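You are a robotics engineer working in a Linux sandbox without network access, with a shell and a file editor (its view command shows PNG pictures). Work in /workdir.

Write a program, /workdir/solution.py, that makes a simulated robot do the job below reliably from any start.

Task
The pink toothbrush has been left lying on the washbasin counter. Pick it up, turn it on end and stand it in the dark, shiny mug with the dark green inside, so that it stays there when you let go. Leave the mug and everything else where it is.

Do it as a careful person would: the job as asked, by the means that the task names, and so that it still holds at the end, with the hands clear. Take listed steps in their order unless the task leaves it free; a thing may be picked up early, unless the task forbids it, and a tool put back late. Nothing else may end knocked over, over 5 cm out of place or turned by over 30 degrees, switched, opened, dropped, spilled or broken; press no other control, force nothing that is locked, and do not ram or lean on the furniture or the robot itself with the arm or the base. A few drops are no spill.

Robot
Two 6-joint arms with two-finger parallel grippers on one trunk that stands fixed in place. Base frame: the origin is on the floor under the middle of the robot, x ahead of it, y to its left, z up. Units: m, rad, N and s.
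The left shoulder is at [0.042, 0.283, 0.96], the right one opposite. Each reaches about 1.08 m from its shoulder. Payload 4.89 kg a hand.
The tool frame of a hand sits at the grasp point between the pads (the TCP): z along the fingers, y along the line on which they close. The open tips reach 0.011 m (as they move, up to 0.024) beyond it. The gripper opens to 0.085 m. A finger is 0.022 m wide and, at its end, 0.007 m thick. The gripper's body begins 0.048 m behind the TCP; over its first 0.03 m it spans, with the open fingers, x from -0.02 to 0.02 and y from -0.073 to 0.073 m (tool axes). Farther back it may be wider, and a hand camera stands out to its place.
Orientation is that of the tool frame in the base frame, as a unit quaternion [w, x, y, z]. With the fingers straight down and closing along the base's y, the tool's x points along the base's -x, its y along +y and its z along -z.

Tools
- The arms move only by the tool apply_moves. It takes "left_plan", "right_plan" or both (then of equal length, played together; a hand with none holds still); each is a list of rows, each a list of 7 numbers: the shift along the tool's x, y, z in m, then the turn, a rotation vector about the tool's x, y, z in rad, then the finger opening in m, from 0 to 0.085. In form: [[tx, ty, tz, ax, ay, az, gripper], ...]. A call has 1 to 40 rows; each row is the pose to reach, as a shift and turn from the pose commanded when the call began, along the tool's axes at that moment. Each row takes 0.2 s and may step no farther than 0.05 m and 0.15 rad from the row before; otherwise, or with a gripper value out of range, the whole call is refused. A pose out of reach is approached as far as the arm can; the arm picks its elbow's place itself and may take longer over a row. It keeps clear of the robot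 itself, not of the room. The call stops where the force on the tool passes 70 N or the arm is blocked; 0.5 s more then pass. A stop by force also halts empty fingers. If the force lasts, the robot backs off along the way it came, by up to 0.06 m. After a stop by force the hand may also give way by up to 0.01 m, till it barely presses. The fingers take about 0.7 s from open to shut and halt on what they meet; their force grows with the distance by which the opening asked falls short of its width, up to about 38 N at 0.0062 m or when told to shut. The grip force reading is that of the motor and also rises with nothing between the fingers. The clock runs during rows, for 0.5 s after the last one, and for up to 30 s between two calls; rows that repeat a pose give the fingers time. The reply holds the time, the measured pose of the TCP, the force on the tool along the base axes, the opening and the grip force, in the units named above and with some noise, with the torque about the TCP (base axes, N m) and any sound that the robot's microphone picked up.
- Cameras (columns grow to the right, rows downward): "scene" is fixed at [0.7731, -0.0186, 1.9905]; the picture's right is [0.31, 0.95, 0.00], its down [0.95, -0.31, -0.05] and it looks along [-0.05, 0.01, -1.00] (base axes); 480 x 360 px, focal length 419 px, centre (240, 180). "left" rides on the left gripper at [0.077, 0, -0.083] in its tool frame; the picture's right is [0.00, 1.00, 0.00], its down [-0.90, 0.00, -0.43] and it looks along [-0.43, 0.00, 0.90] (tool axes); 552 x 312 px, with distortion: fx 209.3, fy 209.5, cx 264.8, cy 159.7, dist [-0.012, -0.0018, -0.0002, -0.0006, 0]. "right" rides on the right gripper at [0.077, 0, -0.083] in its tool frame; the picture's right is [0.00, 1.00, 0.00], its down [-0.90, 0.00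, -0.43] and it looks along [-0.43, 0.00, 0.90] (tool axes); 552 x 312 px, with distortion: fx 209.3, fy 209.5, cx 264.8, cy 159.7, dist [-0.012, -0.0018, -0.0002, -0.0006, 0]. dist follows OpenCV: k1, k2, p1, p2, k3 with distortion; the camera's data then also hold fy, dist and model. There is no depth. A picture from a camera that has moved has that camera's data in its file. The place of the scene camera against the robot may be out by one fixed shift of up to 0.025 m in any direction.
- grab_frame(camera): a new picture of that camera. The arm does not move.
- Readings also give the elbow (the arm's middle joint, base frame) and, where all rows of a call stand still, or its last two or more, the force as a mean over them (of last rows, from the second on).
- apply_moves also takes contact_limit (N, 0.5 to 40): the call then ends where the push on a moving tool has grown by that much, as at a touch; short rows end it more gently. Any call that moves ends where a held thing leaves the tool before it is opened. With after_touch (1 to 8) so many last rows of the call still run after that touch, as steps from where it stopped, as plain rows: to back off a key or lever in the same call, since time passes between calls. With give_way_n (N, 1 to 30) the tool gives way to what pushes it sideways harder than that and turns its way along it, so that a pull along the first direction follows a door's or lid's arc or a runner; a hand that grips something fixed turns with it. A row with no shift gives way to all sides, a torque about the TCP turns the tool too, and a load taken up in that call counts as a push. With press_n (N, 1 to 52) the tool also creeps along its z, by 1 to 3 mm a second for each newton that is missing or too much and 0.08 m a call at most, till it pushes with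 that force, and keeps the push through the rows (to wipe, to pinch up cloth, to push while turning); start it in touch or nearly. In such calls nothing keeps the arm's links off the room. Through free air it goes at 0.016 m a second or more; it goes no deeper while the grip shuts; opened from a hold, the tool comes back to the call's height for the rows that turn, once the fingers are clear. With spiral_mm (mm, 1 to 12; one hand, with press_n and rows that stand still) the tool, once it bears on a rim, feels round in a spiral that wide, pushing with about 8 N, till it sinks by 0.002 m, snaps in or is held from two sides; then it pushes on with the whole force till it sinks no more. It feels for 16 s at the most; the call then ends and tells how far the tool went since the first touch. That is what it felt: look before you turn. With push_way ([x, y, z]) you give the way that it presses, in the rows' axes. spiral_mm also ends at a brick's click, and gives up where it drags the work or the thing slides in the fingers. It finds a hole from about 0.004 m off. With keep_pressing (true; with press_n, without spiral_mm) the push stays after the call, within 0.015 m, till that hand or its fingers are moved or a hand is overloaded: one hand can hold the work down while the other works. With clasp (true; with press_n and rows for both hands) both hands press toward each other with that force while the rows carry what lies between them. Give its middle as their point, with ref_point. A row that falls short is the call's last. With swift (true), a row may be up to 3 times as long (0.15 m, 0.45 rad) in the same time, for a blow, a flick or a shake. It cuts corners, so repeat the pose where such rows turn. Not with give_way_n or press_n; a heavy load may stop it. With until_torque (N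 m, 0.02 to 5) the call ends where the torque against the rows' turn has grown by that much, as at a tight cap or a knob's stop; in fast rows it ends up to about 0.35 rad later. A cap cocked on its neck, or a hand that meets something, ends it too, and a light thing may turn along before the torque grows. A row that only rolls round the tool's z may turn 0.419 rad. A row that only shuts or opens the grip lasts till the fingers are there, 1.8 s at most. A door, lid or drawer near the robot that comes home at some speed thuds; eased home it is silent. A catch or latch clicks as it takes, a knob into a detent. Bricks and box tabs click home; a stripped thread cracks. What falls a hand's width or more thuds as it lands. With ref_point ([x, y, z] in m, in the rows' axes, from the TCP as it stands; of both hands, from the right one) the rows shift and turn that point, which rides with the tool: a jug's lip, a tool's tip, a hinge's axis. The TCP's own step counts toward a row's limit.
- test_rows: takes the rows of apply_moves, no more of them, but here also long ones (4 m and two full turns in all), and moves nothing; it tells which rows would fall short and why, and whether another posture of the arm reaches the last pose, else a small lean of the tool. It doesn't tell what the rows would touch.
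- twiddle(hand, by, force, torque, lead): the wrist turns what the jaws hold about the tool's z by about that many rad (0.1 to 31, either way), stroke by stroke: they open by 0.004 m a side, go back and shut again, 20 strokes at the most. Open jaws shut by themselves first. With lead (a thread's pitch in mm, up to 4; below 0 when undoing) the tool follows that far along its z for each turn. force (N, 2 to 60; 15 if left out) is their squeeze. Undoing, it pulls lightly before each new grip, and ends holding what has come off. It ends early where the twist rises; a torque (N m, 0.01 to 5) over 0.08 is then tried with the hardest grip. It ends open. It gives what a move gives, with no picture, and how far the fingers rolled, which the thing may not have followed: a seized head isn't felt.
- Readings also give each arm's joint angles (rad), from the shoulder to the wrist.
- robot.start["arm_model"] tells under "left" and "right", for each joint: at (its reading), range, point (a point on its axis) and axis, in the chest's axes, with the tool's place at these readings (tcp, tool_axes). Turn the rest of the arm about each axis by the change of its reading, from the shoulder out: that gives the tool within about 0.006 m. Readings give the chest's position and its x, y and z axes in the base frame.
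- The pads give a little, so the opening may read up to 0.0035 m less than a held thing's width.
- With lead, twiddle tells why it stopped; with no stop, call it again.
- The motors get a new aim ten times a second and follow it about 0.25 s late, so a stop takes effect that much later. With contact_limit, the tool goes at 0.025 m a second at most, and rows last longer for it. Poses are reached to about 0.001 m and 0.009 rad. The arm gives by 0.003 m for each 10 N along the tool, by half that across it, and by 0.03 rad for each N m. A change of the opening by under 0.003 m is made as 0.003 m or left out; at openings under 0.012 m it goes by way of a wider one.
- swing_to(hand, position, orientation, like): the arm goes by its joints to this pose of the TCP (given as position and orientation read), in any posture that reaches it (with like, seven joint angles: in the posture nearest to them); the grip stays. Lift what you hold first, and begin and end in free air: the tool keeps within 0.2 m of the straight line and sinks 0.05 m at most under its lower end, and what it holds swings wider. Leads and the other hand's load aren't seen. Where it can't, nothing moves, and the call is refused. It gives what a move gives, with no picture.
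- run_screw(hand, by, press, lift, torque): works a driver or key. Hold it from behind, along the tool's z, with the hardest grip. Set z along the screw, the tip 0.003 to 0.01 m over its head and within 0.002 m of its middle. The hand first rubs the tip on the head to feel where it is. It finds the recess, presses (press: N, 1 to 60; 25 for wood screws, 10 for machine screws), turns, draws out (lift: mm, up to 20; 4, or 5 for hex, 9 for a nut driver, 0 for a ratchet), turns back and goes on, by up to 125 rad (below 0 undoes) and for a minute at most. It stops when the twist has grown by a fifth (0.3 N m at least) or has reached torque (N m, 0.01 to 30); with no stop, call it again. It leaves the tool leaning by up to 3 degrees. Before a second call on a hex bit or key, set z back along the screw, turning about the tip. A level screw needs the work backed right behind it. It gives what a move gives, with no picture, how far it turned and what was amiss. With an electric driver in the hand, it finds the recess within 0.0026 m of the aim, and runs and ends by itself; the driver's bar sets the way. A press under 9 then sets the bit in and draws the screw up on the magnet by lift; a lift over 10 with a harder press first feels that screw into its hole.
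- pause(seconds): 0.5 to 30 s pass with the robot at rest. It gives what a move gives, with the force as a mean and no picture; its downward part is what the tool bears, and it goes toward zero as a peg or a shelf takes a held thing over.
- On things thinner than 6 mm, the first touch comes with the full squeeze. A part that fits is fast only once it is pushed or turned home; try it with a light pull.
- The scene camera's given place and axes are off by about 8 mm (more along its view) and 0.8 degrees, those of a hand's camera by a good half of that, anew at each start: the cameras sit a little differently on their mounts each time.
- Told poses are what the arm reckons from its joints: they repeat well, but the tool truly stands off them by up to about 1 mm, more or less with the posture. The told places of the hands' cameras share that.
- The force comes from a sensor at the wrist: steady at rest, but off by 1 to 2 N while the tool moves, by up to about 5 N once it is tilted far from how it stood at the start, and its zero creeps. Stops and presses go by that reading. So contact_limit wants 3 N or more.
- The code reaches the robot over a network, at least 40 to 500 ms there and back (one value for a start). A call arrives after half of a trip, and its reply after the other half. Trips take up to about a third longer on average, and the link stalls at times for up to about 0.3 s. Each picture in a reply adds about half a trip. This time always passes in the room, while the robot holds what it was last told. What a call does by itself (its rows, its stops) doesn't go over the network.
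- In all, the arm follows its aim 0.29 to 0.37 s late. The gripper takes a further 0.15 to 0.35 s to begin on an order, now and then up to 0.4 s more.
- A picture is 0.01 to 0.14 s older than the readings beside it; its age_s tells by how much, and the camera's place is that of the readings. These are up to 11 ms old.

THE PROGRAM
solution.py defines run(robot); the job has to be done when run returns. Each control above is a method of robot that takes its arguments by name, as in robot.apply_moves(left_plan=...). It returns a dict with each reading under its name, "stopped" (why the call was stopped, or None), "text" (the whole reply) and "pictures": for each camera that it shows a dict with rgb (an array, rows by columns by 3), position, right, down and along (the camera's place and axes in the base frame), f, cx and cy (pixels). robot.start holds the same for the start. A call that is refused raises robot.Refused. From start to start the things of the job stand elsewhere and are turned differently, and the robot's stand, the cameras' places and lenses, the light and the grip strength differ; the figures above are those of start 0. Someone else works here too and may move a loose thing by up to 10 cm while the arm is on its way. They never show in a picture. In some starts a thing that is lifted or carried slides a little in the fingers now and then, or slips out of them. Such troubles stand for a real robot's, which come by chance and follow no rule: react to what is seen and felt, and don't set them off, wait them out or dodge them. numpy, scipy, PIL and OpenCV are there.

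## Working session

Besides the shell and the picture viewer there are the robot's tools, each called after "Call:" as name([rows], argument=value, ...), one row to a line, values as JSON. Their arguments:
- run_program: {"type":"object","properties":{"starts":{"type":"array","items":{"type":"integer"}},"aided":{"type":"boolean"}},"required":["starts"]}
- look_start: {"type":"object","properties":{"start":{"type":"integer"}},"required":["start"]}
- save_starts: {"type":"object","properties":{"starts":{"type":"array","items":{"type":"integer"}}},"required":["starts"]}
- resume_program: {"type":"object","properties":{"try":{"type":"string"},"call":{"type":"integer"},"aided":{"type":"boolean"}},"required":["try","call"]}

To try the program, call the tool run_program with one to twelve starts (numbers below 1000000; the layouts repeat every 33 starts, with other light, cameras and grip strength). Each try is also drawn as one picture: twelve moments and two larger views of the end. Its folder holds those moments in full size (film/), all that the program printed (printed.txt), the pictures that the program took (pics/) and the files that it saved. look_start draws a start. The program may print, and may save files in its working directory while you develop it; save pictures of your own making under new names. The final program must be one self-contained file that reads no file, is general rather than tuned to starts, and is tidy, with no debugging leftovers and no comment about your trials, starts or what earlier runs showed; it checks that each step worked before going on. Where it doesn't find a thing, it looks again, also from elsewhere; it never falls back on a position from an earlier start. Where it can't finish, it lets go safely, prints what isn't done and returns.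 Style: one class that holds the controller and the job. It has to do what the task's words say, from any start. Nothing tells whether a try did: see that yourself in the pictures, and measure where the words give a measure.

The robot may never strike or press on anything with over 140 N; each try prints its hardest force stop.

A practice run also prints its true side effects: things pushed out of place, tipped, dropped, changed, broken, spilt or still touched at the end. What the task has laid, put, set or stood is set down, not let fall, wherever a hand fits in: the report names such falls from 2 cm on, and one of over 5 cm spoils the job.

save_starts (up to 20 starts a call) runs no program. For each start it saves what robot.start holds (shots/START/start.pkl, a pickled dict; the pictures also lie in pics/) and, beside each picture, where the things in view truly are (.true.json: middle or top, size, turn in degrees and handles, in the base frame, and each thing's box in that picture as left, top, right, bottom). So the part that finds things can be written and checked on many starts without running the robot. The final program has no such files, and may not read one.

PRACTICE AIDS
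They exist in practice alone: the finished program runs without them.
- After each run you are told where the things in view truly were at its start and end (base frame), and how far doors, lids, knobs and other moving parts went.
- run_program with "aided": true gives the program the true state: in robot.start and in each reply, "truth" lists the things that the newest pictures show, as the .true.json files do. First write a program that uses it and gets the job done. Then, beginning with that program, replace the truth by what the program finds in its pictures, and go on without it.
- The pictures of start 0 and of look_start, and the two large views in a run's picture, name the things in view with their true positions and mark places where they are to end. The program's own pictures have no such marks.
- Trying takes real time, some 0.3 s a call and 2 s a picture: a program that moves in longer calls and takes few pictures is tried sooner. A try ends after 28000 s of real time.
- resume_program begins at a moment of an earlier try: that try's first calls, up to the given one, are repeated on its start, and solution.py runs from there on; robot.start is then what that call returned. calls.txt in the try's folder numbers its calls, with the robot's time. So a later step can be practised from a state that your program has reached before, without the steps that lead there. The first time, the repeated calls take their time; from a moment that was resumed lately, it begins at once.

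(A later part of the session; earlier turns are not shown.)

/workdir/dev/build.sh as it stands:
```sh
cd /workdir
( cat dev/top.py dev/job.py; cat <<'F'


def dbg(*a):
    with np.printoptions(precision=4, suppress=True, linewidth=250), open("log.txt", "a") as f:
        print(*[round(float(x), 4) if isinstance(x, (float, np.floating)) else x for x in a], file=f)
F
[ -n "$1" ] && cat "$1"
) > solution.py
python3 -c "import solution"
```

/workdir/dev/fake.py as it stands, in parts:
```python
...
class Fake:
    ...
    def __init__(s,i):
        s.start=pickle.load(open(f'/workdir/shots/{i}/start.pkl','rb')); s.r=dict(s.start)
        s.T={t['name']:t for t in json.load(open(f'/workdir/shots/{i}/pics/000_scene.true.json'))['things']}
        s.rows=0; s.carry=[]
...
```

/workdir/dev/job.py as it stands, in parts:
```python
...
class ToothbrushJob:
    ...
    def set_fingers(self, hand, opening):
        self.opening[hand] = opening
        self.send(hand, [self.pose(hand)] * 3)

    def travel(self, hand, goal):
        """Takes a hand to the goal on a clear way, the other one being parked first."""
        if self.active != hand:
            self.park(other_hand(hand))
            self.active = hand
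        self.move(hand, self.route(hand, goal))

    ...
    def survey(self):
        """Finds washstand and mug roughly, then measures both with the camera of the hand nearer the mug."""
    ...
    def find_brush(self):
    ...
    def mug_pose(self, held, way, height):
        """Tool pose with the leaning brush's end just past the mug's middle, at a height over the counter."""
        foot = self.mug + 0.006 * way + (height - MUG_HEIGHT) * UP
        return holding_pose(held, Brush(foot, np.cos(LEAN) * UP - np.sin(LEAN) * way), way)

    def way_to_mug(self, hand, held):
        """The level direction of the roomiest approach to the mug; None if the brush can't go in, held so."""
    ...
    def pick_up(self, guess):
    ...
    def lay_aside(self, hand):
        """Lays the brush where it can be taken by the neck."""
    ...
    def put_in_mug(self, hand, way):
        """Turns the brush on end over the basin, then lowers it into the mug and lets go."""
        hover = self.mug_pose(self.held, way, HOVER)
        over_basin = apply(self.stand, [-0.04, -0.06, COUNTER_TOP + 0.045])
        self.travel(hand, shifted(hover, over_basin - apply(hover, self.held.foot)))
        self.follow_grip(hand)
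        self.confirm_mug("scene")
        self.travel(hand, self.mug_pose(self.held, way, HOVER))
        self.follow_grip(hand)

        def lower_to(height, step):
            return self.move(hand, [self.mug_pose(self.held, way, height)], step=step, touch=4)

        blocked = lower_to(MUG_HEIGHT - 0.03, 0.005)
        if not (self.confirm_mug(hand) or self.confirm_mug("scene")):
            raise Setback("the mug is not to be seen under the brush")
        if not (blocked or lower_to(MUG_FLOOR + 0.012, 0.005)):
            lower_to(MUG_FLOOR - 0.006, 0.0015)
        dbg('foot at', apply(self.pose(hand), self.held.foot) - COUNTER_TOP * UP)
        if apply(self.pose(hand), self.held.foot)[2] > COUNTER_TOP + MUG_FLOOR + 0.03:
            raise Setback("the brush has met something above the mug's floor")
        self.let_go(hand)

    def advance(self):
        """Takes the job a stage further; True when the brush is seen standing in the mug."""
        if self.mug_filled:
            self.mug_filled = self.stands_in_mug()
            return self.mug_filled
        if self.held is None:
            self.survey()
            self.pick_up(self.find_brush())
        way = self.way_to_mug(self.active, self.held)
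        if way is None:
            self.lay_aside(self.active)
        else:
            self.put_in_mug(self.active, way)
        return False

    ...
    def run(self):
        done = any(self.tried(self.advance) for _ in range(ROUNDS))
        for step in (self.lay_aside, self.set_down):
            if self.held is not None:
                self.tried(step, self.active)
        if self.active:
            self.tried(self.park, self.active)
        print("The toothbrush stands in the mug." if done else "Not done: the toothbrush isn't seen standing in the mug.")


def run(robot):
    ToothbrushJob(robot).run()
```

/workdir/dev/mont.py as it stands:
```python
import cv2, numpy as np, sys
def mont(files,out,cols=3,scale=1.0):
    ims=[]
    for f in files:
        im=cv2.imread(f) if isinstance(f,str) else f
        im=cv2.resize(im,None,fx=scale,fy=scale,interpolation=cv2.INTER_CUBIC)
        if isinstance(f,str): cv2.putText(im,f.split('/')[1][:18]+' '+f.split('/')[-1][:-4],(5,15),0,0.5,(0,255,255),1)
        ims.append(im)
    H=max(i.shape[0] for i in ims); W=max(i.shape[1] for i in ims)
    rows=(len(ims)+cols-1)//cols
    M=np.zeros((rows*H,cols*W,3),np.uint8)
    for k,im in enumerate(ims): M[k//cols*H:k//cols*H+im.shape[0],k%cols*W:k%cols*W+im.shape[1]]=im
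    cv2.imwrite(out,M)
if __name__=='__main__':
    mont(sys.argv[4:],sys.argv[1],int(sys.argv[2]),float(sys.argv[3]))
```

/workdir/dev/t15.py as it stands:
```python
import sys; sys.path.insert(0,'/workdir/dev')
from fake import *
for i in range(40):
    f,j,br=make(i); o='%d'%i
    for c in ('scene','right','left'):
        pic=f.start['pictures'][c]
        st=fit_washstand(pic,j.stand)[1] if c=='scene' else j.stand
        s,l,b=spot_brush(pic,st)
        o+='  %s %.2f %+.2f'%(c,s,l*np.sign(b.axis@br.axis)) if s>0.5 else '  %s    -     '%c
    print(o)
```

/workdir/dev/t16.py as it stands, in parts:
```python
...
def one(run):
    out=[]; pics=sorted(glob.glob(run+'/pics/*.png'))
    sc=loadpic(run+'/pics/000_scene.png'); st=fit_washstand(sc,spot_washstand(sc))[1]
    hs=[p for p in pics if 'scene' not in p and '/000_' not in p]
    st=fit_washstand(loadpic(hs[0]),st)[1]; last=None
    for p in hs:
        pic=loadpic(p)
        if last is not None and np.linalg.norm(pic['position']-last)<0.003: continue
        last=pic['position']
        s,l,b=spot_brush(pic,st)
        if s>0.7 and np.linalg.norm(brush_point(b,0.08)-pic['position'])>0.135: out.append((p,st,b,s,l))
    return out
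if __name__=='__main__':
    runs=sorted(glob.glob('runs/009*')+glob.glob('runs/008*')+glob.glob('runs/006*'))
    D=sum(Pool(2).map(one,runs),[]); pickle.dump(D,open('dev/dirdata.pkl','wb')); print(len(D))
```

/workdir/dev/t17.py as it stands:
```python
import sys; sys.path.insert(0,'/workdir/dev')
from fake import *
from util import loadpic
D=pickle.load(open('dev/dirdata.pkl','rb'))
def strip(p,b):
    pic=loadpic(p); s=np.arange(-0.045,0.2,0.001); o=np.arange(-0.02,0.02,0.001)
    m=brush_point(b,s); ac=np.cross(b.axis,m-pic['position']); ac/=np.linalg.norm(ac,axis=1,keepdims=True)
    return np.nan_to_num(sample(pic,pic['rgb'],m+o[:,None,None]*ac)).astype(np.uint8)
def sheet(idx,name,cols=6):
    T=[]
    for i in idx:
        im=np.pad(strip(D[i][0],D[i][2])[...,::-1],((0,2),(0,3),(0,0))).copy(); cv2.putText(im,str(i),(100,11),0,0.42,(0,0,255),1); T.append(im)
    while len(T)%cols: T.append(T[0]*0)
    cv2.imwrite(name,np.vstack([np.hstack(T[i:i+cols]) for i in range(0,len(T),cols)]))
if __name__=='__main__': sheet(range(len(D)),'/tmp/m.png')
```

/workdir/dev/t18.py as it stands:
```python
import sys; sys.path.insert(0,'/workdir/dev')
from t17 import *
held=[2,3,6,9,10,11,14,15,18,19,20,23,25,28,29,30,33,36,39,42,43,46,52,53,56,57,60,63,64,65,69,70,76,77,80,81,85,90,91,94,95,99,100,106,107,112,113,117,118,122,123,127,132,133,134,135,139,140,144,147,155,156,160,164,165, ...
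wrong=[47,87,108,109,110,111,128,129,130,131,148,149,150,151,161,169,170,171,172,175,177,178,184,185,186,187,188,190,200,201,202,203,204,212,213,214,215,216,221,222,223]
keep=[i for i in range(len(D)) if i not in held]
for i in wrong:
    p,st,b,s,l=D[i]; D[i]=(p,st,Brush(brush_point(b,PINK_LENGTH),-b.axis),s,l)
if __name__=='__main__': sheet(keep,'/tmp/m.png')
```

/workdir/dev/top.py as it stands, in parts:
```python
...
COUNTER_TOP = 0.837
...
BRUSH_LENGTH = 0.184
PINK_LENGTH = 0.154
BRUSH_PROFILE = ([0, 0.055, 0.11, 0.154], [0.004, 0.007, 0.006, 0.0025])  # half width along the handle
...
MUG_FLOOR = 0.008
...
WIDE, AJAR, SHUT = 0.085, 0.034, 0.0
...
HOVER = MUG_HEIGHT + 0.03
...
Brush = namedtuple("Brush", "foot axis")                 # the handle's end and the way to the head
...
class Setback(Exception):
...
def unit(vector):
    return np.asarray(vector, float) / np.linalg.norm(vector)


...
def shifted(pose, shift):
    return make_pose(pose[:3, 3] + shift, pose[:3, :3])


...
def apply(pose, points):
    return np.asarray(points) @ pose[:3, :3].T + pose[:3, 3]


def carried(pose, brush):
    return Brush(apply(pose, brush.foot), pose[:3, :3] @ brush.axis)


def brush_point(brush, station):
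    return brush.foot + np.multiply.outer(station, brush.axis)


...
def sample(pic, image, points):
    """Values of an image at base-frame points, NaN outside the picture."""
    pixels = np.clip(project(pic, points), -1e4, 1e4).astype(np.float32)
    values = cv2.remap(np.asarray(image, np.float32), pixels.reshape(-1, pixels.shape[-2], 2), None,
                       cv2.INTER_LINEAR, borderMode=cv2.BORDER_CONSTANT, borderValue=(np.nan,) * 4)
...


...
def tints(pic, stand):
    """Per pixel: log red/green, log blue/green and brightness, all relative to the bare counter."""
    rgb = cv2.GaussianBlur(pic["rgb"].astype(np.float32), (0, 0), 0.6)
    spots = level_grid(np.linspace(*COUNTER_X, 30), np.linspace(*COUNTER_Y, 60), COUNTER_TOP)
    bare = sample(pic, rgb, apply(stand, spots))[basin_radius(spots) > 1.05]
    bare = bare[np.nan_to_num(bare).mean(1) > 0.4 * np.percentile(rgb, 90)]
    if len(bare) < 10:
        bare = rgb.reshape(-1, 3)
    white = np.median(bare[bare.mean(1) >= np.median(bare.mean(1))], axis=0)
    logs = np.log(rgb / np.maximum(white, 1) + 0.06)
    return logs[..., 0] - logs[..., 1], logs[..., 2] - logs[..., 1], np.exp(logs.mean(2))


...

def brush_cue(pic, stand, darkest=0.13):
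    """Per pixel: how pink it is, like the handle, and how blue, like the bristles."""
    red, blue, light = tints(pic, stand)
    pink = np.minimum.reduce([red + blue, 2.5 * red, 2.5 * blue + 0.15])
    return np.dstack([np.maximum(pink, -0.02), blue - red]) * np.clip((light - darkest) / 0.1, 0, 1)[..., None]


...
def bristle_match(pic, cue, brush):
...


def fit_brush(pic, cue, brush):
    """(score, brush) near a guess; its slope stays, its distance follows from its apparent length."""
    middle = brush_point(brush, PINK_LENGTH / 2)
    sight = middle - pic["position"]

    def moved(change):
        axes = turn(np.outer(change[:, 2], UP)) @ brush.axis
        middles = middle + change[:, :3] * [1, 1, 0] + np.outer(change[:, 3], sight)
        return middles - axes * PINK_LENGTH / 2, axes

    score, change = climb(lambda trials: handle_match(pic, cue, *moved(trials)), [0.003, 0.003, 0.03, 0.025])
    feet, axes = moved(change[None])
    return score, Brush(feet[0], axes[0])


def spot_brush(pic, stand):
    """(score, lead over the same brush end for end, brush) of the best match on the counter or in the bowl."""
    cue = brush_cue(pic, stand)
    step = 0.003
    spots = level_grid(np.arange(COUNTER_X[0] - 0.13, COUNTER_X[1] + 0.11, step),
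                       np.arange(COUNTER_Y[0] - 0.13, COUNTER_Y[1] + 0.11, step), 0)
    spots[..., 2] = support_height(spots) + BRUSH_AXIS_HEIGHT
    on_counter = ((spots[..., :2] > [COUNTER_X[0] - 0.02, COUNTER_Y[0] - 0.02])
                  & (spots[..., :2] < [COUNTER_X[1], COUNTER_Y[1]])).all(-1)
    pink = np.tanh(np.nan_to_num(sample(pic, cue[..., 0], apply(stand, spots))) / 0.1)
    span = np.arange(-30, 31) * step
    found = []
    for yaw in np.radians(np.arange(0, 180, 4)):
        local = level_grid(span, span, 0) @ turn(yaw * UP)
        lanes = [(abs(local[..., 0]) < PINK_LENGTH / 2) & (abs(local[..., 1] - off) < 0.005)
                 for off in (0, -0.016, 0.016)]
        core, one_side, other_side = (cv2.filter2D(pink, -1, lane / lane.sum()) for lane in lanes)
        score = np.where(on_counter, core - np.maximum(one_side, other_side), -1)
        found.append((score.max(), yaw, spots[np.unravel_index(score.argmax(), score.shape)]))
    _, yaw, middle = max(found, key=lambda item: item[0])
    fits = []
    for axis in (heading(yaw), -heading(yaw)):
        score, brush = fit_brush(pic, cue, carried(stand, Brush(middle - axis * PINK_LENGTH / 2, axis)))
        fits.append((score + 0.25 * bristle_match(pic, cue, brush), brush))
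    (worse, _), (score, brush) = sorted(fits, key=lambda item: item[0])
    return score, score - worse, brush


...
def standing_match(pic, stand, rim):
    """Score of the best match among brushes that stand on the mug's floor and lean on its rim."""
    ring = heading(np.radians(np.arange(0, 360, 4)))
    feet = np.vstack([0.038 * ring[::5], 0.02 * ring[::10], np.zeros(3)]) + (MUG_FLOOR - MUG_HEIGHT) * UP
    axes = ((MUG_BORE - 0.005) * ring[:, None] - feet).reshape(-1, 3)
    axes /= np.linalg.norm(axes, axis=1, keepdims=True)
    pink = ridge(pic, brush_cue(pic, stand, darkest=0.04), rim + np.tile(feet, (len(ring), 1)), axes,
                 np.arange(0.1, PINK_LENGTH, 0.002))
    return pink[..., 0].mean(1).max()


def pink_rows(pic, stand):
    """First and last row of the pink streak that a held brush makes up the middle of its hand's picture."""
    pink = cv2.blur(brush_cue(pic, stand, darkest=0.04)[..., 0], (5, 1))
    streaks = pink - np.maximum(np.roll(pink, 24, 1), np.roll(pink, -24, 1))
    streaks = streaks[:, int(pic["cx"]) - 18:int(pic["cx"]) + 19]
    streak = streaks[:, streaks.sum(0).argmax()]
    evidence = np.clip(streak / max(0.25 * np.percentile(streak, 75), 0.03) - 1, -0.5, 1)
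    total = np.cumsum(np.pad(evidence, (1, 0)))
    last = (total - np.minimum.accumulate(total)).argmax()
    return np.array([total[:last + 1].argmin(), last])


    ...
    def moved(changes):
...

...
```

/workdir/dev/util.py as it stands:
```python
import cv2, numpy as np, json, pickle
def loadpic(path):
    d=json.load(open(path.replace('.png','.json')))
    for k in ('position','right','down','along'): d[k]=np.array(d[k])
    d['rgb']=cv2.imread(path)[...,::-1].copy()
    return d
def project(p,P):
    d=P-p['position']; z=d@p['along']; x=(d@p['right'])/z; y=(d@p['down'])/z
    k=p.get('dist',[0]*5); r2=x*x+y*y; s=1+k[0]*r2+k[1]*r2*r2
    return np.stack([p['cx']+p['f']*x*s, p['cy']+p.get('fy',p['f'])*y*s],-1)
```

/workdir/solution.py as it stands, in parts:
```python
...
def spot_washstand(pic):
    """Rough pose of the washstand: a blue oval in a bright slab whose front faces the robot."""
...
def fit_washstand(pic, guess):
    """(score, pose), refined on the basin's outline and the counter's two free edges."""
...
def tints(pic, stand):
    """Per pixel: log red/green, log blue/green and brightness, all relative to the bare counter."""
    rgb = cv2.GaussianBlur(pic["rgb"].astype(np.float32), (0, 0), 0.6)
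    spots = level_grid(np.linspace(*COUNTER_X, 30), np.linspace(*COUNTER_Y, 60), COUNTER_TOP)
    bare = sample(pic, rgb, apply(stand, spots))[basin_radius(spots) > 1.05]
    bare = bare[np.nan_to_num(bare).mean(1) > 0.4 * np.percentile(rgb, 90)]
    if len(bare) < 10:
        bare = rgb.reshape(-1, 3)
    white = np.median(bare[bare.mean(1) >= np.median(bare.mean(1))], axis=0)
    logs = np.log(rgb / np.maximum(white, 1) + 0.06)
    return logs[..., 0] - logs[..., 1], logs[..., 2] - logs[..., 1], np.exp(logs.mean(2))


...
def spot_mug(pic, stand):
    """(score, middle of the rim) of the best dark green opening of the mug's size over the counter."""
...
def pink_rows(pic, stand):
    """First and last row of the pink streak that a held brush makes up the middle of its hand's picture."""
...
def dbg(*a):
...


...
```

```bash
cd /workdir && python3 - <<'E'
t=open('dev/top.py').read()
def rep(a,b):
    global t
    assert t.count(a)==1,(t.count(a),a)
    t=t.replace(a,b)
a=t.index('def brush_cue('); b=t.index('def fit_brush(')
t=t[:a]+'''def pinkness(pic, stand, darkest=0.13):
    """Per pixel: how pink it is, like the handle."""
    red, blue, light = tints(pic, stand)
    pink = np.minimum.reduce([red + blue, 2.5 * red, 2.5 * blue + 0.15])
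    return np.maximum(pink, -0.02) * np.clip((light - darkest) / 0.1, 0, 1)


def ridge(pic, pink, feet, axes, stations):
    """How far pink stands out from both sides, -1 to 1, at stations along supposed brushes."""
    middle = feet[:, None] + stations[:, None] * axes[:, None]
    across = np.cross(axes[:, None], middle - pic["position"])
    across /= np.linalg.norm(across, axis=-1, keepdims=True)
    pixel = np.linalg.norm(middle - pic["position"], axis=-1, keepdims=True) / pic["f"]
    half = np.interp(stations, *BRUSH_PROFILE, left=0.004, right=0.005)[:, None]

    def lanes(offsets):
        return np.mean([sample(pic, pink, middle + offset * across) for offset in offsets], 0)

    core = lanes([k * half for k in (-0.8, -0.4, 0, 0.4, 0.8)])
    sides = [lanes([side * (half + 0.001 + k * pixel) for k in (1.5, 3)]) for side in (-1, 1)]
    return np.nan_to_num(np.tanh((core - np.maximum(*sides)) / 0.1))


def handle_match(pic, pink, feet, axes):
    """Scores of supposed brushes: pink along the handle and nowhere beyond it."""
    stations = np.arange(-0.015, BRUSH_LENGTH, 0.002)
    streak = ridge(pic, pink, feet, axes, stations)
    handle = (stations > 0) & (stations < PINK_LENGTH)
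    return (streak[:, handle].sum(1) - np.maximum(streak[:, ~handle], 0).sum(1)) / handle.sum()


def head_match(pic, stand, brush):
    """How far the head stands out from the ground, whichever side is up; blue tufts add to that."""
    red, blue, light = tints(pic, stand)
    tone = np.dstack([(blue - red) * np.clip((light - 0.13) / 0.1, 0, 1) / 0.08, np.log(light) / 0.6])
    middle = brush_point(brush, np.arange(PINK_LENGTH + 0.003, BRUSH_LENGTH + 0.003, 0.001))
    across = unit(np.cross(brush.axis, middle[0] - pic["position"]))
    patch = sample(pic, tone, middle + np.linspace(-0.016, 0.016, 17)[:, None, None] * across)
    one_side, core, other_side = patch[:-12], patch[6:-6], patch[12:]
    odd = core - np.clip(core, np.minimum(one_side, other_side), np.maximum(one_side, other_side))
    tufts = np.maximum(core[:, 4:-4, 0] - np.maximum(core[:, :-8, 0], core[:, 8:, 0]), 0)
    return sum(np.nan_to_num(np.tanh(cue)).mean(1).max() for cue in (np.linalg.norm(odd, axis=-1), tufts))


'''+t[b:]
rep("def fit_brush(pic, cue, brush):","def fit_brush(pic, pink, brush):")
rep("handle_match(pic, cue, *moved(trials))","handle_match(pic, pink, *moved(trials))")
rep("    cue = brush_cue(pic, stand)\n    step = 0.003\n","    pink = pinkness(pic, stand)\n    step = 0.003\n")
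rep("    pink = np.tanh(np.nan_to_num(sample(pic, cue[..., 0], apply(stand, spots))) / 0.1)","    plan_view = np.tanh(np.nan_to_num(sample(pic, pink, apply(stand, spots))) / 0.1)")
rep("(cv2.filter2D(pink, -1, lane / lane.sum())","(cv2.filter2D(plan_view, -1, lane / lane.sum())")
rep('''        score, brush = fit_brush(pic, cue, carried(stand, Brush(middle - axis * PINK_LENGTH / 2, axis)))
        fits.append((score + 0.25 * bristle_match(pic, cue, brush), brush))
    (worse, _), (score, brush) = sorted(fits, key=lambda item: item[0])
    return score, score - worse, brush
''','''        score, brush = fit_brush(pic, pink, carried(stand, Brush(middle - axis * PINK_LENGTH / 2, axis)))
        fits.append((score + head_match(pic, stand, brush), score, brush))
    (worse, _, _), (better, score, brush) = sorted(fits, key=lambda item: item[0])
    return score, better - worse, brush
''')
rep('''    pink = ridge(pic, brush_cue(pic, stand, darkest=0.04), rim + np.tile(feet, (len(ring), 1)), axes,
                 np.arange(0.1, PINK_LENGTH, 0.002))
    return pink[..., 0].mean(1).max()''','''    streaks = ridge(pic, pinkness(pic, stand, darkest=0.04), rim + np.tile(feet, (len(ring), 1)), axes,
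                    np.arange(0.1, PINK_LENGTH, 0.002))
    return streaks.mean(1).max()''')
rep("brush_cue(pic, stand, darkest=0.04)[..., 0]","pinkness(pic, stand, darkest=0.04)")
open('dev/top.py','w').write(t)
t=open('dev/job.py').read()
rep('''        if self.held is None:
            self.survey()
            self.pick_up(self.find_brush())
        way = self.way_to_mug(self.active, self.held)
        if way is None:
            self.lay_aside(self.active)
        else:
            self.put_in_mug(self.active, way)
''','''        if self.held is not None:
            self.lay_aside(self.active)
        self.survey()
        self.pick_up(self.find_brush())
        way = self.way_to_mug(self.active, self.held)
        if way is not None:
            self.put_in_mug(self.active, way)
''')
rep("COUNTER_TOP + MUG_FLOOR + 0.03:","COUNTER_TOP + MUG_FLOOR + 0.018:")
open('dev/job.py','w').write(t)
E
bash dev/build.sh
cat > dev/t21.py <<'E'
import sys; sys.path.insert(0,'/workdir/dev')
from t18 import *
from multiprocessing import Pool
def one(i):
    p,st,b,_,_=D[i]; s,l,x=spot_brush(loadpic(p),st); return i,s,l*np.sign(x.axis@b.axis)
R=np.array(Pool(2).map(one,keep))
print([(int(i),round(float(l),2)) for i,s,l in R[np.argsort(R[:,2])[:14]]],np.percentile(R[:,2],[25,50]),np.sort(R[:,1])[:5])
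E
OMP_NUM_THREADS=1 python3 dev/t21.py; OMP_NUM_THREADS=1 python3 dev/t15.py | paste - -; ls runs/009_start16/pics | tail -12 | grep png
```

```text
[(204, -0.1), (50, -0.02), (111, 0.07), (207, 0.11), (188, 0.17), (169, 0.23), (170, 0.32), (171, 0.36), (8, 0.39), (213, 0.42), (143, 0.44), (137, 0.51), (41, 0.52), (114, 0.53)] [0.746 0.945] [0.679 0.722 0.729 0.737 0.775]
0  scene 0.95 +0.51  right 0.91 +0.80  left 0.92 -0.29	1  scene 0.93 +0.54  right 0.81 +0.71  left 0.94 +0.56
2  scene 0.96 +0.94  right 0.83 +0.93  left 0.92 +0.68	3  scene 0.71 +0.74  right 0.96 +0.96  left 0.88 +0.68
4  scene 0.87 +0.52  right 0.74 +0.95  left 0.87 +0.68	5  scene 0.86 +0.34  right 0.90 +0.82  left 0.93 +0.85
6  scene 0.84 +0.38  right 0.54 +0.50  left 0.89 +0.72	7  scene 0.90 +0.37  right 0.87 +1.02  left 0.94 -0.02
8  scene 0.91 +0.81  right 0.92 +0.71  left 0.93 +0.68	9  scene 0.94 +0.93  right 0.86 +0.89  left 0.50 +0.15
10  scene 0.94 +0.72  right 0.94 +1.06  left 0.51 -0.09	11  scene 0.85 +0.42  right 0.77 -0.23  left 0.72 +0.90
12  scene 0.96 +0.61  right 0.93 +0.78  left 0.90 +0.69	13  scene 0.90 +0.15  right 0.89 +1.07  left 0.87 +0.61
14  scene 0.95 +0.87  right 0.82 +0.77  left 0.93 +0.58	15  scene 0.95 +0.48  right 0.94 +0.56  left 0.92 +0.21
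16  scene 0.90 +0.83  right 0.93 +0.93  left 0.92 +1.00	17  scene 0.96 +0.95  right 0.96 +1.06  left 0.92 +0.76
18  scene 0.92 +0.76  right    -       left 0.81 +0.91	19  scene 0.95 +0.91  right 0.93 +0.92  left 0.88 +0.75
20  scene 0.94 +0.55  right 0.72 +0.90  left 0.92 +0.84	21  scene 0.87 +0.45  right 0.82 +0.57  left 0.93 +0.49
22  scene 0.85 +0.48  right 0.85 +0.65  left    -     	23  scene 0.95 +0.54  right 0.93 +0.62  left 0.91 +0.74
24  scene 0.93 +0.91  right 0.93 +1.01  left 0.90 +0.81	25  scene 0.91 +0.84  right 0.90 +1.05  left 0.90 +0.98
26  scene 0.87 +0.45  right 0.95 +1.07  left    -     	27  scene 0.94 +0.86  right 0.94 +0.91  left 0.93 +0.77
28  scene 0.92 +0.83  right 0.94 +0.87  left 0.89 +0.74	29  scene 0.89 +0.51  right 0.86 +0.67  left 0.96 +0.26
30  scene 0.95 +1.00  right 0.86 +1.09  left 0.93 +1.00	31  scene 0.94 +0.52  right 0.78 +0.72  left 0.90 +0.72
32  scene 0.86 +0.76  right 0.93 +1.13  left 0.91 +0.98	33  scene 0.95 +0.77  right    -       left 0.93 -0.27
34  scene 0.96 +0.85  right 0.70 +0.44  left 0.93 +0.46	35  scene 0.89 +0.65  right 0.86 +0.96  left 0.87 +0.73
36  scene 0.96 +0.98  right 0.91 +0.80  left 0.91 +0.86	37  scene 0.93 +0.84  right 0.82 +0.74  left 0.89 +0.70
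38  scene 0.88 +0.28  right 0.90 +0.89  left    -     	39  scene 0.91 +0.37  right 0.53 +0.48  left 0.89 +0.50
153_left.png
156_left.png
157_scene.png
159_left.png
161_left.png
168_left.png
```

```bash
cd /workdir && python3 dev/mont.py /tmp/m.png 2 1.2 runs/009_start16/pics/{156_left,159_left,161_left,157_scene}.png
```

```text
(no output)
```

View /tmp/m.png

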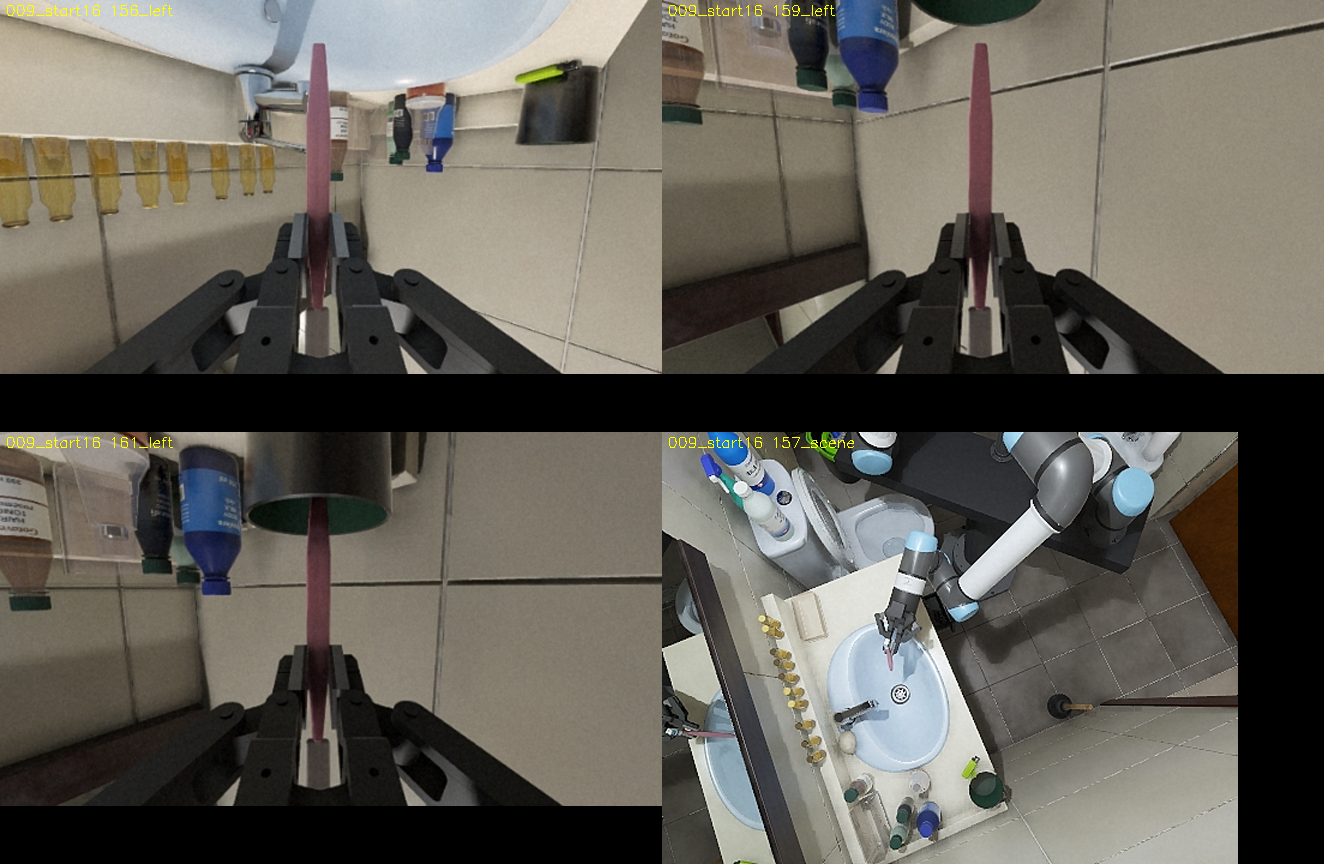

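```bash
cd /workdir && cat > dev/t22.py <<'E'
import sys,glob; sys.path.insert(0,'/workdir/dev')
from fake import *
from util import loadpic
src=open('solution.py').read()
import types
def mod(n):
    m=types.ModuleType('m'); exec(src.replace('len(bare) < 10:','len(bare) < %d:'%n),m.__dict__); return m
A,B=mod(10),mod(100)
for run in sorted(glob.glob('runs/009*')+glob.glob('runs/008*')+glob.glob('runs/006*')):
    pics=sorted(glob.glob(run+'/pics/*.png'))
    sc=loadpic(run+'/pics/000_scene.png'); st=fit_washstand(sc,spot_washstand(sc))[1]
    hs=[p for p in pics if 'scene' not in p and '/000_' not in p]
    st=fit_washstand(loadpic(hs[0]),st)[1]
    for p in hs:
        pic=loadpic(p)
        if np.allclose(A.tints(pic,st)[0],B.tints(pic,st)[0]): continue
        if pic['along'][2]>-0.3: print(p[5:], 'rows',A.pink_rows(pic,st),B.pink_rows(pic,st),'mug %.2f %.2f'%(A.spot_mug(pic,st)[0],B.spot_mug(pic,st)[0]))
        else: print(p[5:],'brush %.2f %.2f | %.2f %.2f'%(*A.spot_brush(pic,st)[:2],*B.spot_brush(pic,st)[:2]))
E
OMP_NUM_THREADS=1 python3 dev/t22.py | sed 's/pics\///; s/.png//' | paste - -
```

```text
006_start0/055_left rows [ 38 244] [ 37 244] mug 0.73 0.68	006_start1/056_left rows [ 49 253] [ 49 254] mug 0.87 0.86
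006_start10/074_left rows [ 46 252] [ 45 252] mug 0.82 0.82	006_start12/053_left rows [ 44 263] [ 43 263] mug 0.83 0.82
006_start14/032_left rows [ 50 241] [ 50 242] mug 0.63 0.56	006_start3/056_right brush 0.94 1.16 | 0.84 1.14
006_start4/088_left rows [ 39 241] [ 39 242] mug 0.84 0.82	006_start5/032_left rows [ 57 261] [ 57 261] mug 0.81 0.80
008_start10/060_left rows [ 47 247] [ 47 247] mug 0.79 0.78	008_start3/057_left rows [ 52 245] [ 52 246] mug 0.81 0.76
009_start11/066_right brush 0.99 0.85 | 0.97 0.95	009_start11/116_right rows [ 56 255] [ 56 255] mug 0.66 0.75
009_start16/159_left rows [ 38 258] [ 36 259] mug 0.13 0.17	009_start25/105_left rows [ 48 266] [ 48 267] mug 0.84 0.81
009_start5/140_left rows [ 47 260] [ 47 260] mug 0.85 0.84	009_start9/039_left brush 0.99 0.87 | 0.93 1.07
009_start9/088_right brush 0.98 0.77 | 0.97 0.78	009_start9/101_left brush 0.99 1.13 | 0.95 1.14
009_start9/149_left rows [ 50 259] [ 50 260] mug 0.85 0.82	
```

```bash
cd /workdir && sed -i 's/if len(bare) < 10:/if len(bare) < 100:/' dev/top.py && python3 - <<'E'
import pickle,numpy as np
modes={23:'mug_scene',24:'mug_hand3',27:'mug_hand7',28:'drop_hover',30:'drop_near',19:'flip'}
keys={m:[float(x) for x in pickle.load(open(f'/workdir/shots/{i}/start.pkl','rb'))['left_position']] for i,m in modes.items()}
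open('/workdir/dev/hook_modes.py','w').write('''

KEYS = %r


class Tester(ToothbrushJob):
    """Development only."""
    used = False
    blind = False

    def mode(self):
        return min(KEYS, key=lambda m: np.linalg.norm(np.array(KEYS[m]) - self.robot.start["left_position"]))

    def confirm_mug(self, camera):
        if self.blind and camera == "scene":
            self.blind = False
            return False
        return super().confirm_mug(camera)

    def aim(self, guess):
        if self.mode() == "flip" and not self.used:
            global head_match
            real = head_match
            head_match = lambda *a: -real(*a)
            try:
                return super().aim(Brush(brush_point(guess, PINK_LENGTH), -guess.axis))
            finally:
                head_match = real
        return super().aim(guess)

    def put_in_mug(self, hand, way):
        if self.used:
            return super().put_in_mug(hand, way)
        self.used, mode = True, self.mode()
        dbg("MODE", mode)
        if mode.startswith("mug"):
            self.mug = self.mug + self.stand[:3, :3] @ {"mug_scene": [0, -0.09, 0], "mug_hand3": [-0.025, -0.025, 0], "mug_hand7": [-0.02, -0.07, 0]}[mode]
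            self.blind = mode != "mug_scene"
        if not mode.startswith("drop"):
            return super().put_in_mug(hand, way)
        hover = self.mug_pose(self.held, way, HOVER)
        over = shifted(hover, apply(self.stand, [-0.04, -0.06, COUNTER_TOP + 0.045]) - apply(hover, self.held.foot))
        self.travel(hand, over)
        self.travel(hand, hover if mode == "drop_hover" else shifted(hover, self.stand[:3, :3] @ [0, -0.11, 0]))
        self.set_fingers(hand, 0.03)
        self.set_fingers(hand, SHUT)


def run(robot):
    Tester(robot).run()
'''%keys)
print(keys)
E
bash dev/build.sh dev/hook_modes.py
```

```text
{'mug_scene': [0.4428, 0.1697, 1.2259], 'mug_hand3': [0.4406, 0.1752, 1.2294], 'mug_hand7': [0.4346, 0.1897, 1.2262], 'drop_hover': [0.4598, 0.116, 1.2141], 'drop_near': [0.5272, 0.191, 1.1803], 'flip': [0.3724, 0.1087, 1.249]}
```

Call:
run_program(starts=[23,24,27,28,30,19])

```text
start 23: the program ran to its end; ended at 294 s after 149 calls; force stops 0; side effects: none; picture: runs/010_start23/film.png
truly, at the start (base frame, m): toothbrush middle [0.653, -0.294, 0.844], turned 84.0 degrees; tooth mug middle [1.079, 0.238, 0.887], turned 135.0 degrees
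truly, at the end (base frame, m): toothbrush middle [1.056, 0.245, 0.917], turned 178.0 degrees; tooth mug middle [1.079, 0.238, 0.887], turned 135.0 degrees; bleach bottle cap middle [0.406, -0.742, 1.113], turned -165.0 degrees; bath cleaner bottle cap middle [0.527, -0.607, 1.058], turned -150.0 degrees; tile cleaner trigger middle [0.533, -0.666, 1.059], turned to -0.0 degrees (shut 0.0, open 22.0); bleach bottle middle [0.406, -0.742, 0.974], turned -165.0 degrees; tile cleaner spray middle [0.513, -0.686, 0.97], turned -135.0 degrees; bath cleaner bottle middle [0.527, -0.607, 0.946], turned -150.0 degrees
truly, parts that move: basin tap turns from 0 (shut) to 28 (open) degrees: -0 at the start, -0 to -0 on the way, -0 at the end; vanity top drawer slides from 0 (shut) to 160 (open) mm: 0 at the start, 0 to 0 on the way, 0 at the end; hair clip jaw turns from 0 (shut) to 45 (open) degrees: -0 at the start, -0 to -0 on the way, -0 at the end; tile cleaner trigger turns from 0 (shut) to 22 (open) degrees: -0 at the start, -0 to -0 on the way, -0 at the end
Setback: the fingers did not close on the brush.
Setback: the brush has slipped out of the fingers.
Setback: the brush has slipped out of the fingers.
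Setback: the brush has slipped out of the fingers.
The toothbrush stands in the mug.

start 24: the program ran to its end; ended at 170 s after 102 calls; force stops 0; side effects: none; picture: runs/010_start24/film.png
truly, at the start (base frame, m): toothbrush middle [0.572, -0.238, 0.844], turned 69.0 degrees; tooth mug middle [1.044, 0.202, 0.887], turned 135.0 degrees; bath cleaner bottle cap middle [0.491, -0.643, 1.058], turned -150.0 degrees; hair oil vial middle [0.791, -0.455, 0.976], turned 135.0 degrees; hair oil vial middle [0.812, -0.434, 0.976], turned 105.0 degrees; toothbrush dish middle [0.727, -0.416, 0.859], turned -141.0 degrees; hair oil vial middle [0.859, -0.387, 0.976], turned 75.0 degrees
truly, at the end (base frame, m): toothbrush middle [1.023, 0.21, 0.916], turned 179.0 degrees; tooth mug middle [1.044, 0.202, 0.887], turned 135.0 degrees; bleach bottle cap middle [0.371, -0.778, 1.113], turned -165.0 degrees; bath cleaner bottle cap middle [0.491, -0.643, 1.058], turned -150.0 degrees; tile cleaner trigger middle [0.498, -0.701, 1.059], turned to -0.0 degrees (shut 0.0, open 22.0); bleach bottle middle [0.371, -0.778, 0.974], turned -165.0 degrees; bath cleaner bottle middle [0.491, -0.643, 0.946], turned -150.0 degrees; tile cleaner spray middle [0.478, -0.721, 0.97], turned -135.0 degrees
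truly, parts that move: tile cleaner trigger turns from 0 (shut) to 22 (open) degrees: -0 at the start, -0 to -0 on the way, -0 at the end; basin tap turns from 0 (shut) to 28 (open) degrees: -0 at the start, -0 to -0 on the way, -0 at the end; vanity top drawer slides from 0 (shut) to 160 (open) mm: 0 at the start, 0 to 0 on the way, 0 at the end; hair clip jaw turns from 0 (shut) to 45 (open) degrees: -0 at the start, -0 to -0 on the way, -0 at the end; second hair clip jaw turns from 0 (shut) to 45 (open) degrees: -0 at the start, -0 to -0 on the way, -0 at the end
Setback: the brush has slipped out of the fingers.
Setback: the fingers did not close on the brush.
Setback: the mug is not where it was seen.
The toothbrush stands in the mug.

start 27: the program ran to its end; ended at 301 s after 153 calls; force stops 0; side effects: none; picture: runs/010_start27/film.png
truly, at the start (base frame, m): toothbrush middle [0.643, -0.27, 0.844], turned 151.0 degrees; tooth mug middle [1.044, 0.202, 0.887], turned 135.0 degrees; hair oil vial middle [0.791, -0.455, 0.976], turned 135.0 degrees; hair oil vial middle [0.812, -0.434, 0.976], turned 105.0 degrees
truly, at the end (base frame, m): toothbrush middle [1.02, 0.207, 0.915], turned 178.0 degrees; tooth mug middle [1.044, 0.202, 0.887], turned 135.0 degrees; bleach bottle cap middle [0.371, -0.778, 1.113], turned -165.0 degrees; tile cleaner trigger middle [0.498, -0.701, 1.059], turned to -0.0 degrees (shut 0.0, open 22.0); bleach bottle middle [0.371, -0.778, 0.974], turned -165.0 degrees; bath cleaner bottle middle [0.491, -0.643, 0.946], turned -150.0 degrees; tile cleaner spray middle [0.478, -0.721, 0.97], turned -135.0 degrees
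truly, parts that move: basin tap turns from 0 (shut) to 28 (open) degrees: -0 at the start, -0 to -0 on the way, -0 at the end; vanity top drawer slides from 0 (shut) to 160 (open) mm: 0 at the start, 0 to 0 on the way, 0 at the end; full flush button slides from 0 (shut) to 8 (open) mm: -0 at the start, -0 to -0 on the way, -0 at the end; half flush button slides from 0 (shut) to 8 (open) mm: -0 at the start, -0 to -0 on the way, -0 at the end; hair clip jaw turns from 0 (shut) to 45 (open) degrees: -0 at the start, -0 to -0 on the way, -0 at the end; tile cleaner trigger turns from 0 (shut) to 22 (open) degrees: -0 at the start, -0 to -0 on the way, -0 at the end
Setback: the fingers did not close on the brush.
Setback: the brush has slipped out of the fingers.
Setback: the brush has slipped out of the fingers.
Setback: the mug is not where it was seen.
Setback: the brush has slipped out of the fingers.
The toothbrush stands in the mug.

start 28: the program ran to its end; ended at 52 s after 30 calls; force stops 0; side effects: none; picture: runs/010_start28/film.png
truly, at the start (base frame, m): toothbrush middle [0.697, -0.28, 0.844], turned 101.0 degrees; tooth mug middle [0.962, 0.175, 0.887], turned 49.0 degrees; bath cleaner bottle cap middle [0.562, -0.643, 1.058], turned -150.0 degrees
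truly, at the end (base frame, m): toothbrush middle [0.938, 0.177, 0.915], turned 174.0 degrees; tooth mug middle [0.962, 0.175, 0.887], turned 49.0 degrees; bleach bottle cap middle [0.441, -0.778, 1.113], turned -165.0 degrees; bath cleaner bottle cap middle [0.562, -0.643, 1.058], turned -150.0 degrees; tile cleaner trigger middle [0.569, -0.701, 1.059], turned to -0.0 degrees (shut 0.0, open 22.0); bleach bottle middle [0.441, -0.778, 0.974], turned -165.0 degrees; tile cleaner spray middle [0.549, -0.721, 0.97], turned -135.0 degrees; bath cleaner bottle middle [0.562, -0.643, 0.946], turned -150.0 degrees
truly, parts that move: basin tap turns from 0 (shut) to 28 (open) degrees: -0 at the start, -0 to -0 on the way, -0 at the end; vanity top drawer slides from 0 (shut) to 160 (open) mm: 0 at the start, 0 to 0 on the way, 0 at the end; tile cleaner trigger turns from 0 (shut) to 22 (open) degrees: -0 at the start, -0 to -0 on the way, -0 at the end
Setback: the brush has slipped out of the fingers.
The toothbrush stands in the mug.

start 30: the program ran to its end; ended at 457 s after 257 calls; force stops 0; side effects: none; picture: runs/010_start30/film.png
truly, at the start (base frame, m): toothbrush middle [0.523, -0.246, 0.844], turned 116.0 degrees; tooth mug middle [1.044, 0.202, 0.887], turned 135.0 degrees; hair oil vial middle [0.791, -0.455, 0.976], turned 135.0 degrees; hair oil vial middle [0.812, -0.434, 0.976], turned 105.0 degrees; toothbrush dish middle [0.727, -0.416, 0.859], turned -141.0 degrees; hair oil vial middle [0.859, -0.387, 0.976], turned 75.0 degrees; hair oil vial middle [0.881, -0.365, 0.976], turned 45.0 degrees
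truly, at the end (base frame, m): toothbrush middle [0.162, -0.02, 0.051], turned -104.0 degrees; tooth mug middle [1.044, 0.202, 0.887], turned 135.0 degrees; bleach bottle cap middle [0.371, -0.778, 1.113], turned -165.0 degrees; bath cleaner bottle cap middle [0.491, -0.643, 1.058], turned -150.0 degrees; tile cleaner trigger middle [0.498, -0.701, 1.059], turned to -0.0 degrees (shut 0.0, open 22.0); bleach bottle middle [0.371, -0.778, 0.974], turned -165.0 degrees; bath cleaner bottle middle [0.491, -0.643, 0.946], turned -150.0 degrees; tile cleaner spray middle [0.478, -0.721, 0.97], turned -135.0 degrees
truly, parts that move: basin tap turns from 0 (shut) to 28 (open) degrees: -0 at the start, -0 to -0 on the way, -0 at the end; vanity top drawer slides from 0 (shut) to 160 (open) mm: 0 at the start, 0 to 0 on the way, 0 at the end; second hair clip jaw turns from 0 (shut) to 45 (open) degrees: -0 at the start, -0 to -0 on the way, -0 at the end; hair clip jaw turns from 0 (shut) to 45 (open) degrees: -0 at the start, -0 to -0 on the way, -0 at the end; tile cleaner trigger turns from 0 (shut) to 22 (open) degrees: -0 at the start, -0 to -0 on the way, -0 at the end
Setback: the brush has slipped out of the fingers.
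Setback: the brush is not to be seen.
Setback: the brush is not to be seen.
Setback: the brush is not to be seen.
Setback: the brush is not to be seen.
Setback: the brush is not to be seen.
Setback: the brush is not to be seen.
Not done: the toothbrush isn't seen standing in the mug.

start 19: the program ran to its end; ended at 326 s after 180 calls; force stops 0; side effects: none; picture: runs/010_start19/film.png
truly, at the start (base frame, m): toothbrush middle [0.629, -0.274, 0.844], turned 132.0 degrees; tooth mug middle [1.079, 0.238, 0.887], turned 135.0 degrees; hair oil vial middle [0.826, -0.42, 0.976], turned 135.0 degrees; hair oil vial middle [0.847, -0.399, 0.976], turned 105.0 degrees
truly, at the end (base frame, m): toothbrush middle [1.103, 0.233, 0.918], turned -45.0 degrees; tooth mug middle [1.079, 0.238, 0.887], turned 135.0 degrees; tile cleaner trigger middle [0.533, -0.666, 1.059], turned to -0.0 degrees (shut 0.0, open 22.0); bleach bottle middle [0.406, -0.742, 0.974], turned -165.0 degrees; tile cleaner spray middle [0.513, -0.686, 0.97], turned -135.0 degrees; bath cleaner bottle middle [0.527, -0.607, 0.946], turned -150.0 degrees
truly, parts that move: basin tap turns from 0 (shut) to 28 (open) degrees: -0 at the start, -0 to -0 on the way, -0 at the end; vanity top drawer slides from 0 (shut) to 160 (open) mm: 0 at the start, 0 to 0 on the way, 0 at the end; full flush button slides from 0 (shut) to 8 (open) mm: -0 at the start, -0 to -0 on the way, -0 at the end; half flush button slides from 0 (shut) to 8 (open) mm: -0 at the start, -0 to -0 on the way, -0 at the end; third hair clip jaw turns from 0 (shut) to 45 (open) degrees: -0 at the start, -0 to -0 on the way, -0 at the end; second hair clip jaw turns from 0 (shut) to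 45 (open) degrees: -0 at the start, -0 to -0 on the way, -0 at the end; hair clip jaw turns from 0 (shut) to 45 (open) degrees: -0 at the start, -0 to -0 on the way, -0 at the end; tile cleaner trigger turns from 0 (shut) to 22 (open) degrees: -0 at the start, -0 to -0 on the way, -0 at the end
Setback: the brush has slipped out of the fingers.
Setback: the brush has met something above the mug's floor.
Setback: the brush has slipped out of the fingers.
Setback: the brush has slipped out of the fingers.
Setback: the brush has slipped out of the fingers.
The toothbrush stands in the mug.
```

```bash
cd /workdir && ls && ls dev runs && cat dev/build.sh && wc -l dev/top.py dev/job.py && cat dev/hook_modes.py
```

```text
dev
pics
runs
shots
solution.py
start0
dev:
a.png
build.sh
dirdata.pkl
fake.py
hook_drop.py
hook_modes.py
hook_probe.py
job.py
job_old.py
kin.py
m0.png
m12.png
m18.png
m27.png
m6.png
mont.py
rect.png
rect.py
t1.py
t10.py
t11.py
t12.py
t13.py
t14.py
t15.py
t16.py
t17.py
t18.py
t19.py
t2.py
t20.py
t21.py
t22.py
t3.py
t4.py
t5.py
t6.py
t7.py
t8.py
t9.py
top.py
top_old.py
util.py
vis.py

runs:
003_start2
004_start9
005_start14
005_start2
005_start9
006_start0
006_start1
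006_start10
006_start11
006_start12
006_start14
006_start3
006_start4
006_start5
006_start6
006_start7
006_start8
007_start9
008_start10
008_start14
008_start3
009_start11
009_start16
009_start21
009_start25
009_start5
009_start9
010_start19
010_start23
010_start24
010_start27
010_start28
010_start30
cd /workdir
( cat dev/top.py dev/job.py; cat <<'F'


def dbg(*a):
    with np.printoptions(precision=4, suppress=True, linewidth=250), open("log.txt", "a") as f:
        print(*[round(float(x), 4) if isinstance(x, (float, np.floating)) else x for x in a], file=f)
F
[ -n "$1" ] && cat "$1"
) > solution.py
python3 -c "import solution"
  652 dev/top.py
  539 dev/job.py
 1191 total


KEYS = {'mug_scene': [0.4428, 0.1697, 1.2259], 'mug_hand3': [0.4406, 0.1752, 1.2294], 'mug_hand7': [0.4346, 0.1897, 1.2262], 'drop_hover': [0.4598, 0.116, 1.2141], 'drop_near': [0.5272, 0.191, 1.1803], 'flip': [0.3724, 0.1087, 1.249]}


class Tester(ToothbrushJob):
    """Development only."""
    used = False
    blind = False

    def mode(self):
        return min(KEYS, key=lambda m: np.linalg.norm(np.array(KEYS[m]) - self.robot.start["left_position"]))

    def confirm_mug(self, camera):
        if self.blind and camera == "scene":
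            self.blind = False
            return False
        return super().confirm_mug(camera)

    def aim(self, guess):
        if self.mode() == "flip" and not self.used:
            global head_match
            real = head_match
            head_match = lambda *a: -real(*a)
            try:
                return super().aim(Brush(brush_point(guess, PINK_LENGTH), -guess.axis))
            finally:
                head_match = real
        return super().aim(guess)

    def put_in_mug(self, hand, way):
        if self.used:
            return super().put_in_mug(hand, way)
        self.used, mode = True, self.mode()
        dbg("MODE", mode)
        if mode.startswith("mug"):
            self.mug = self.mug + self.stand[:3, :3] @ {"mug_scene": [0, -0.09, 0], "mug_hand3": [-0.025, -0.025, 0], "mug_hand7": [-0.02, -0.07, 0]}[mode]
            self.blind = mode != "mug_scene"
        if not mode.startswith("drop"):
            return super().put_in_mug(hand, way)
        hover = self.mug_pose(self.held, way, HOVER)
        over = shifted(hover, apply(self.stand, [-0.04, -0.06, COUNTER_TOP + 0.045]) - apply(hover, self.held.foot))
        self.travel(hand, over)
        self.travel(hand, hover if mode == "drop_hover" else shifted(hover, self.stand[:3, :3] @ [0, -0.11, 0]))
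        self.set_fingers(hand, 0.03)
        self.set_fingers(hand, SHUT)


def run(robot):
    Tester(robot).run()
```

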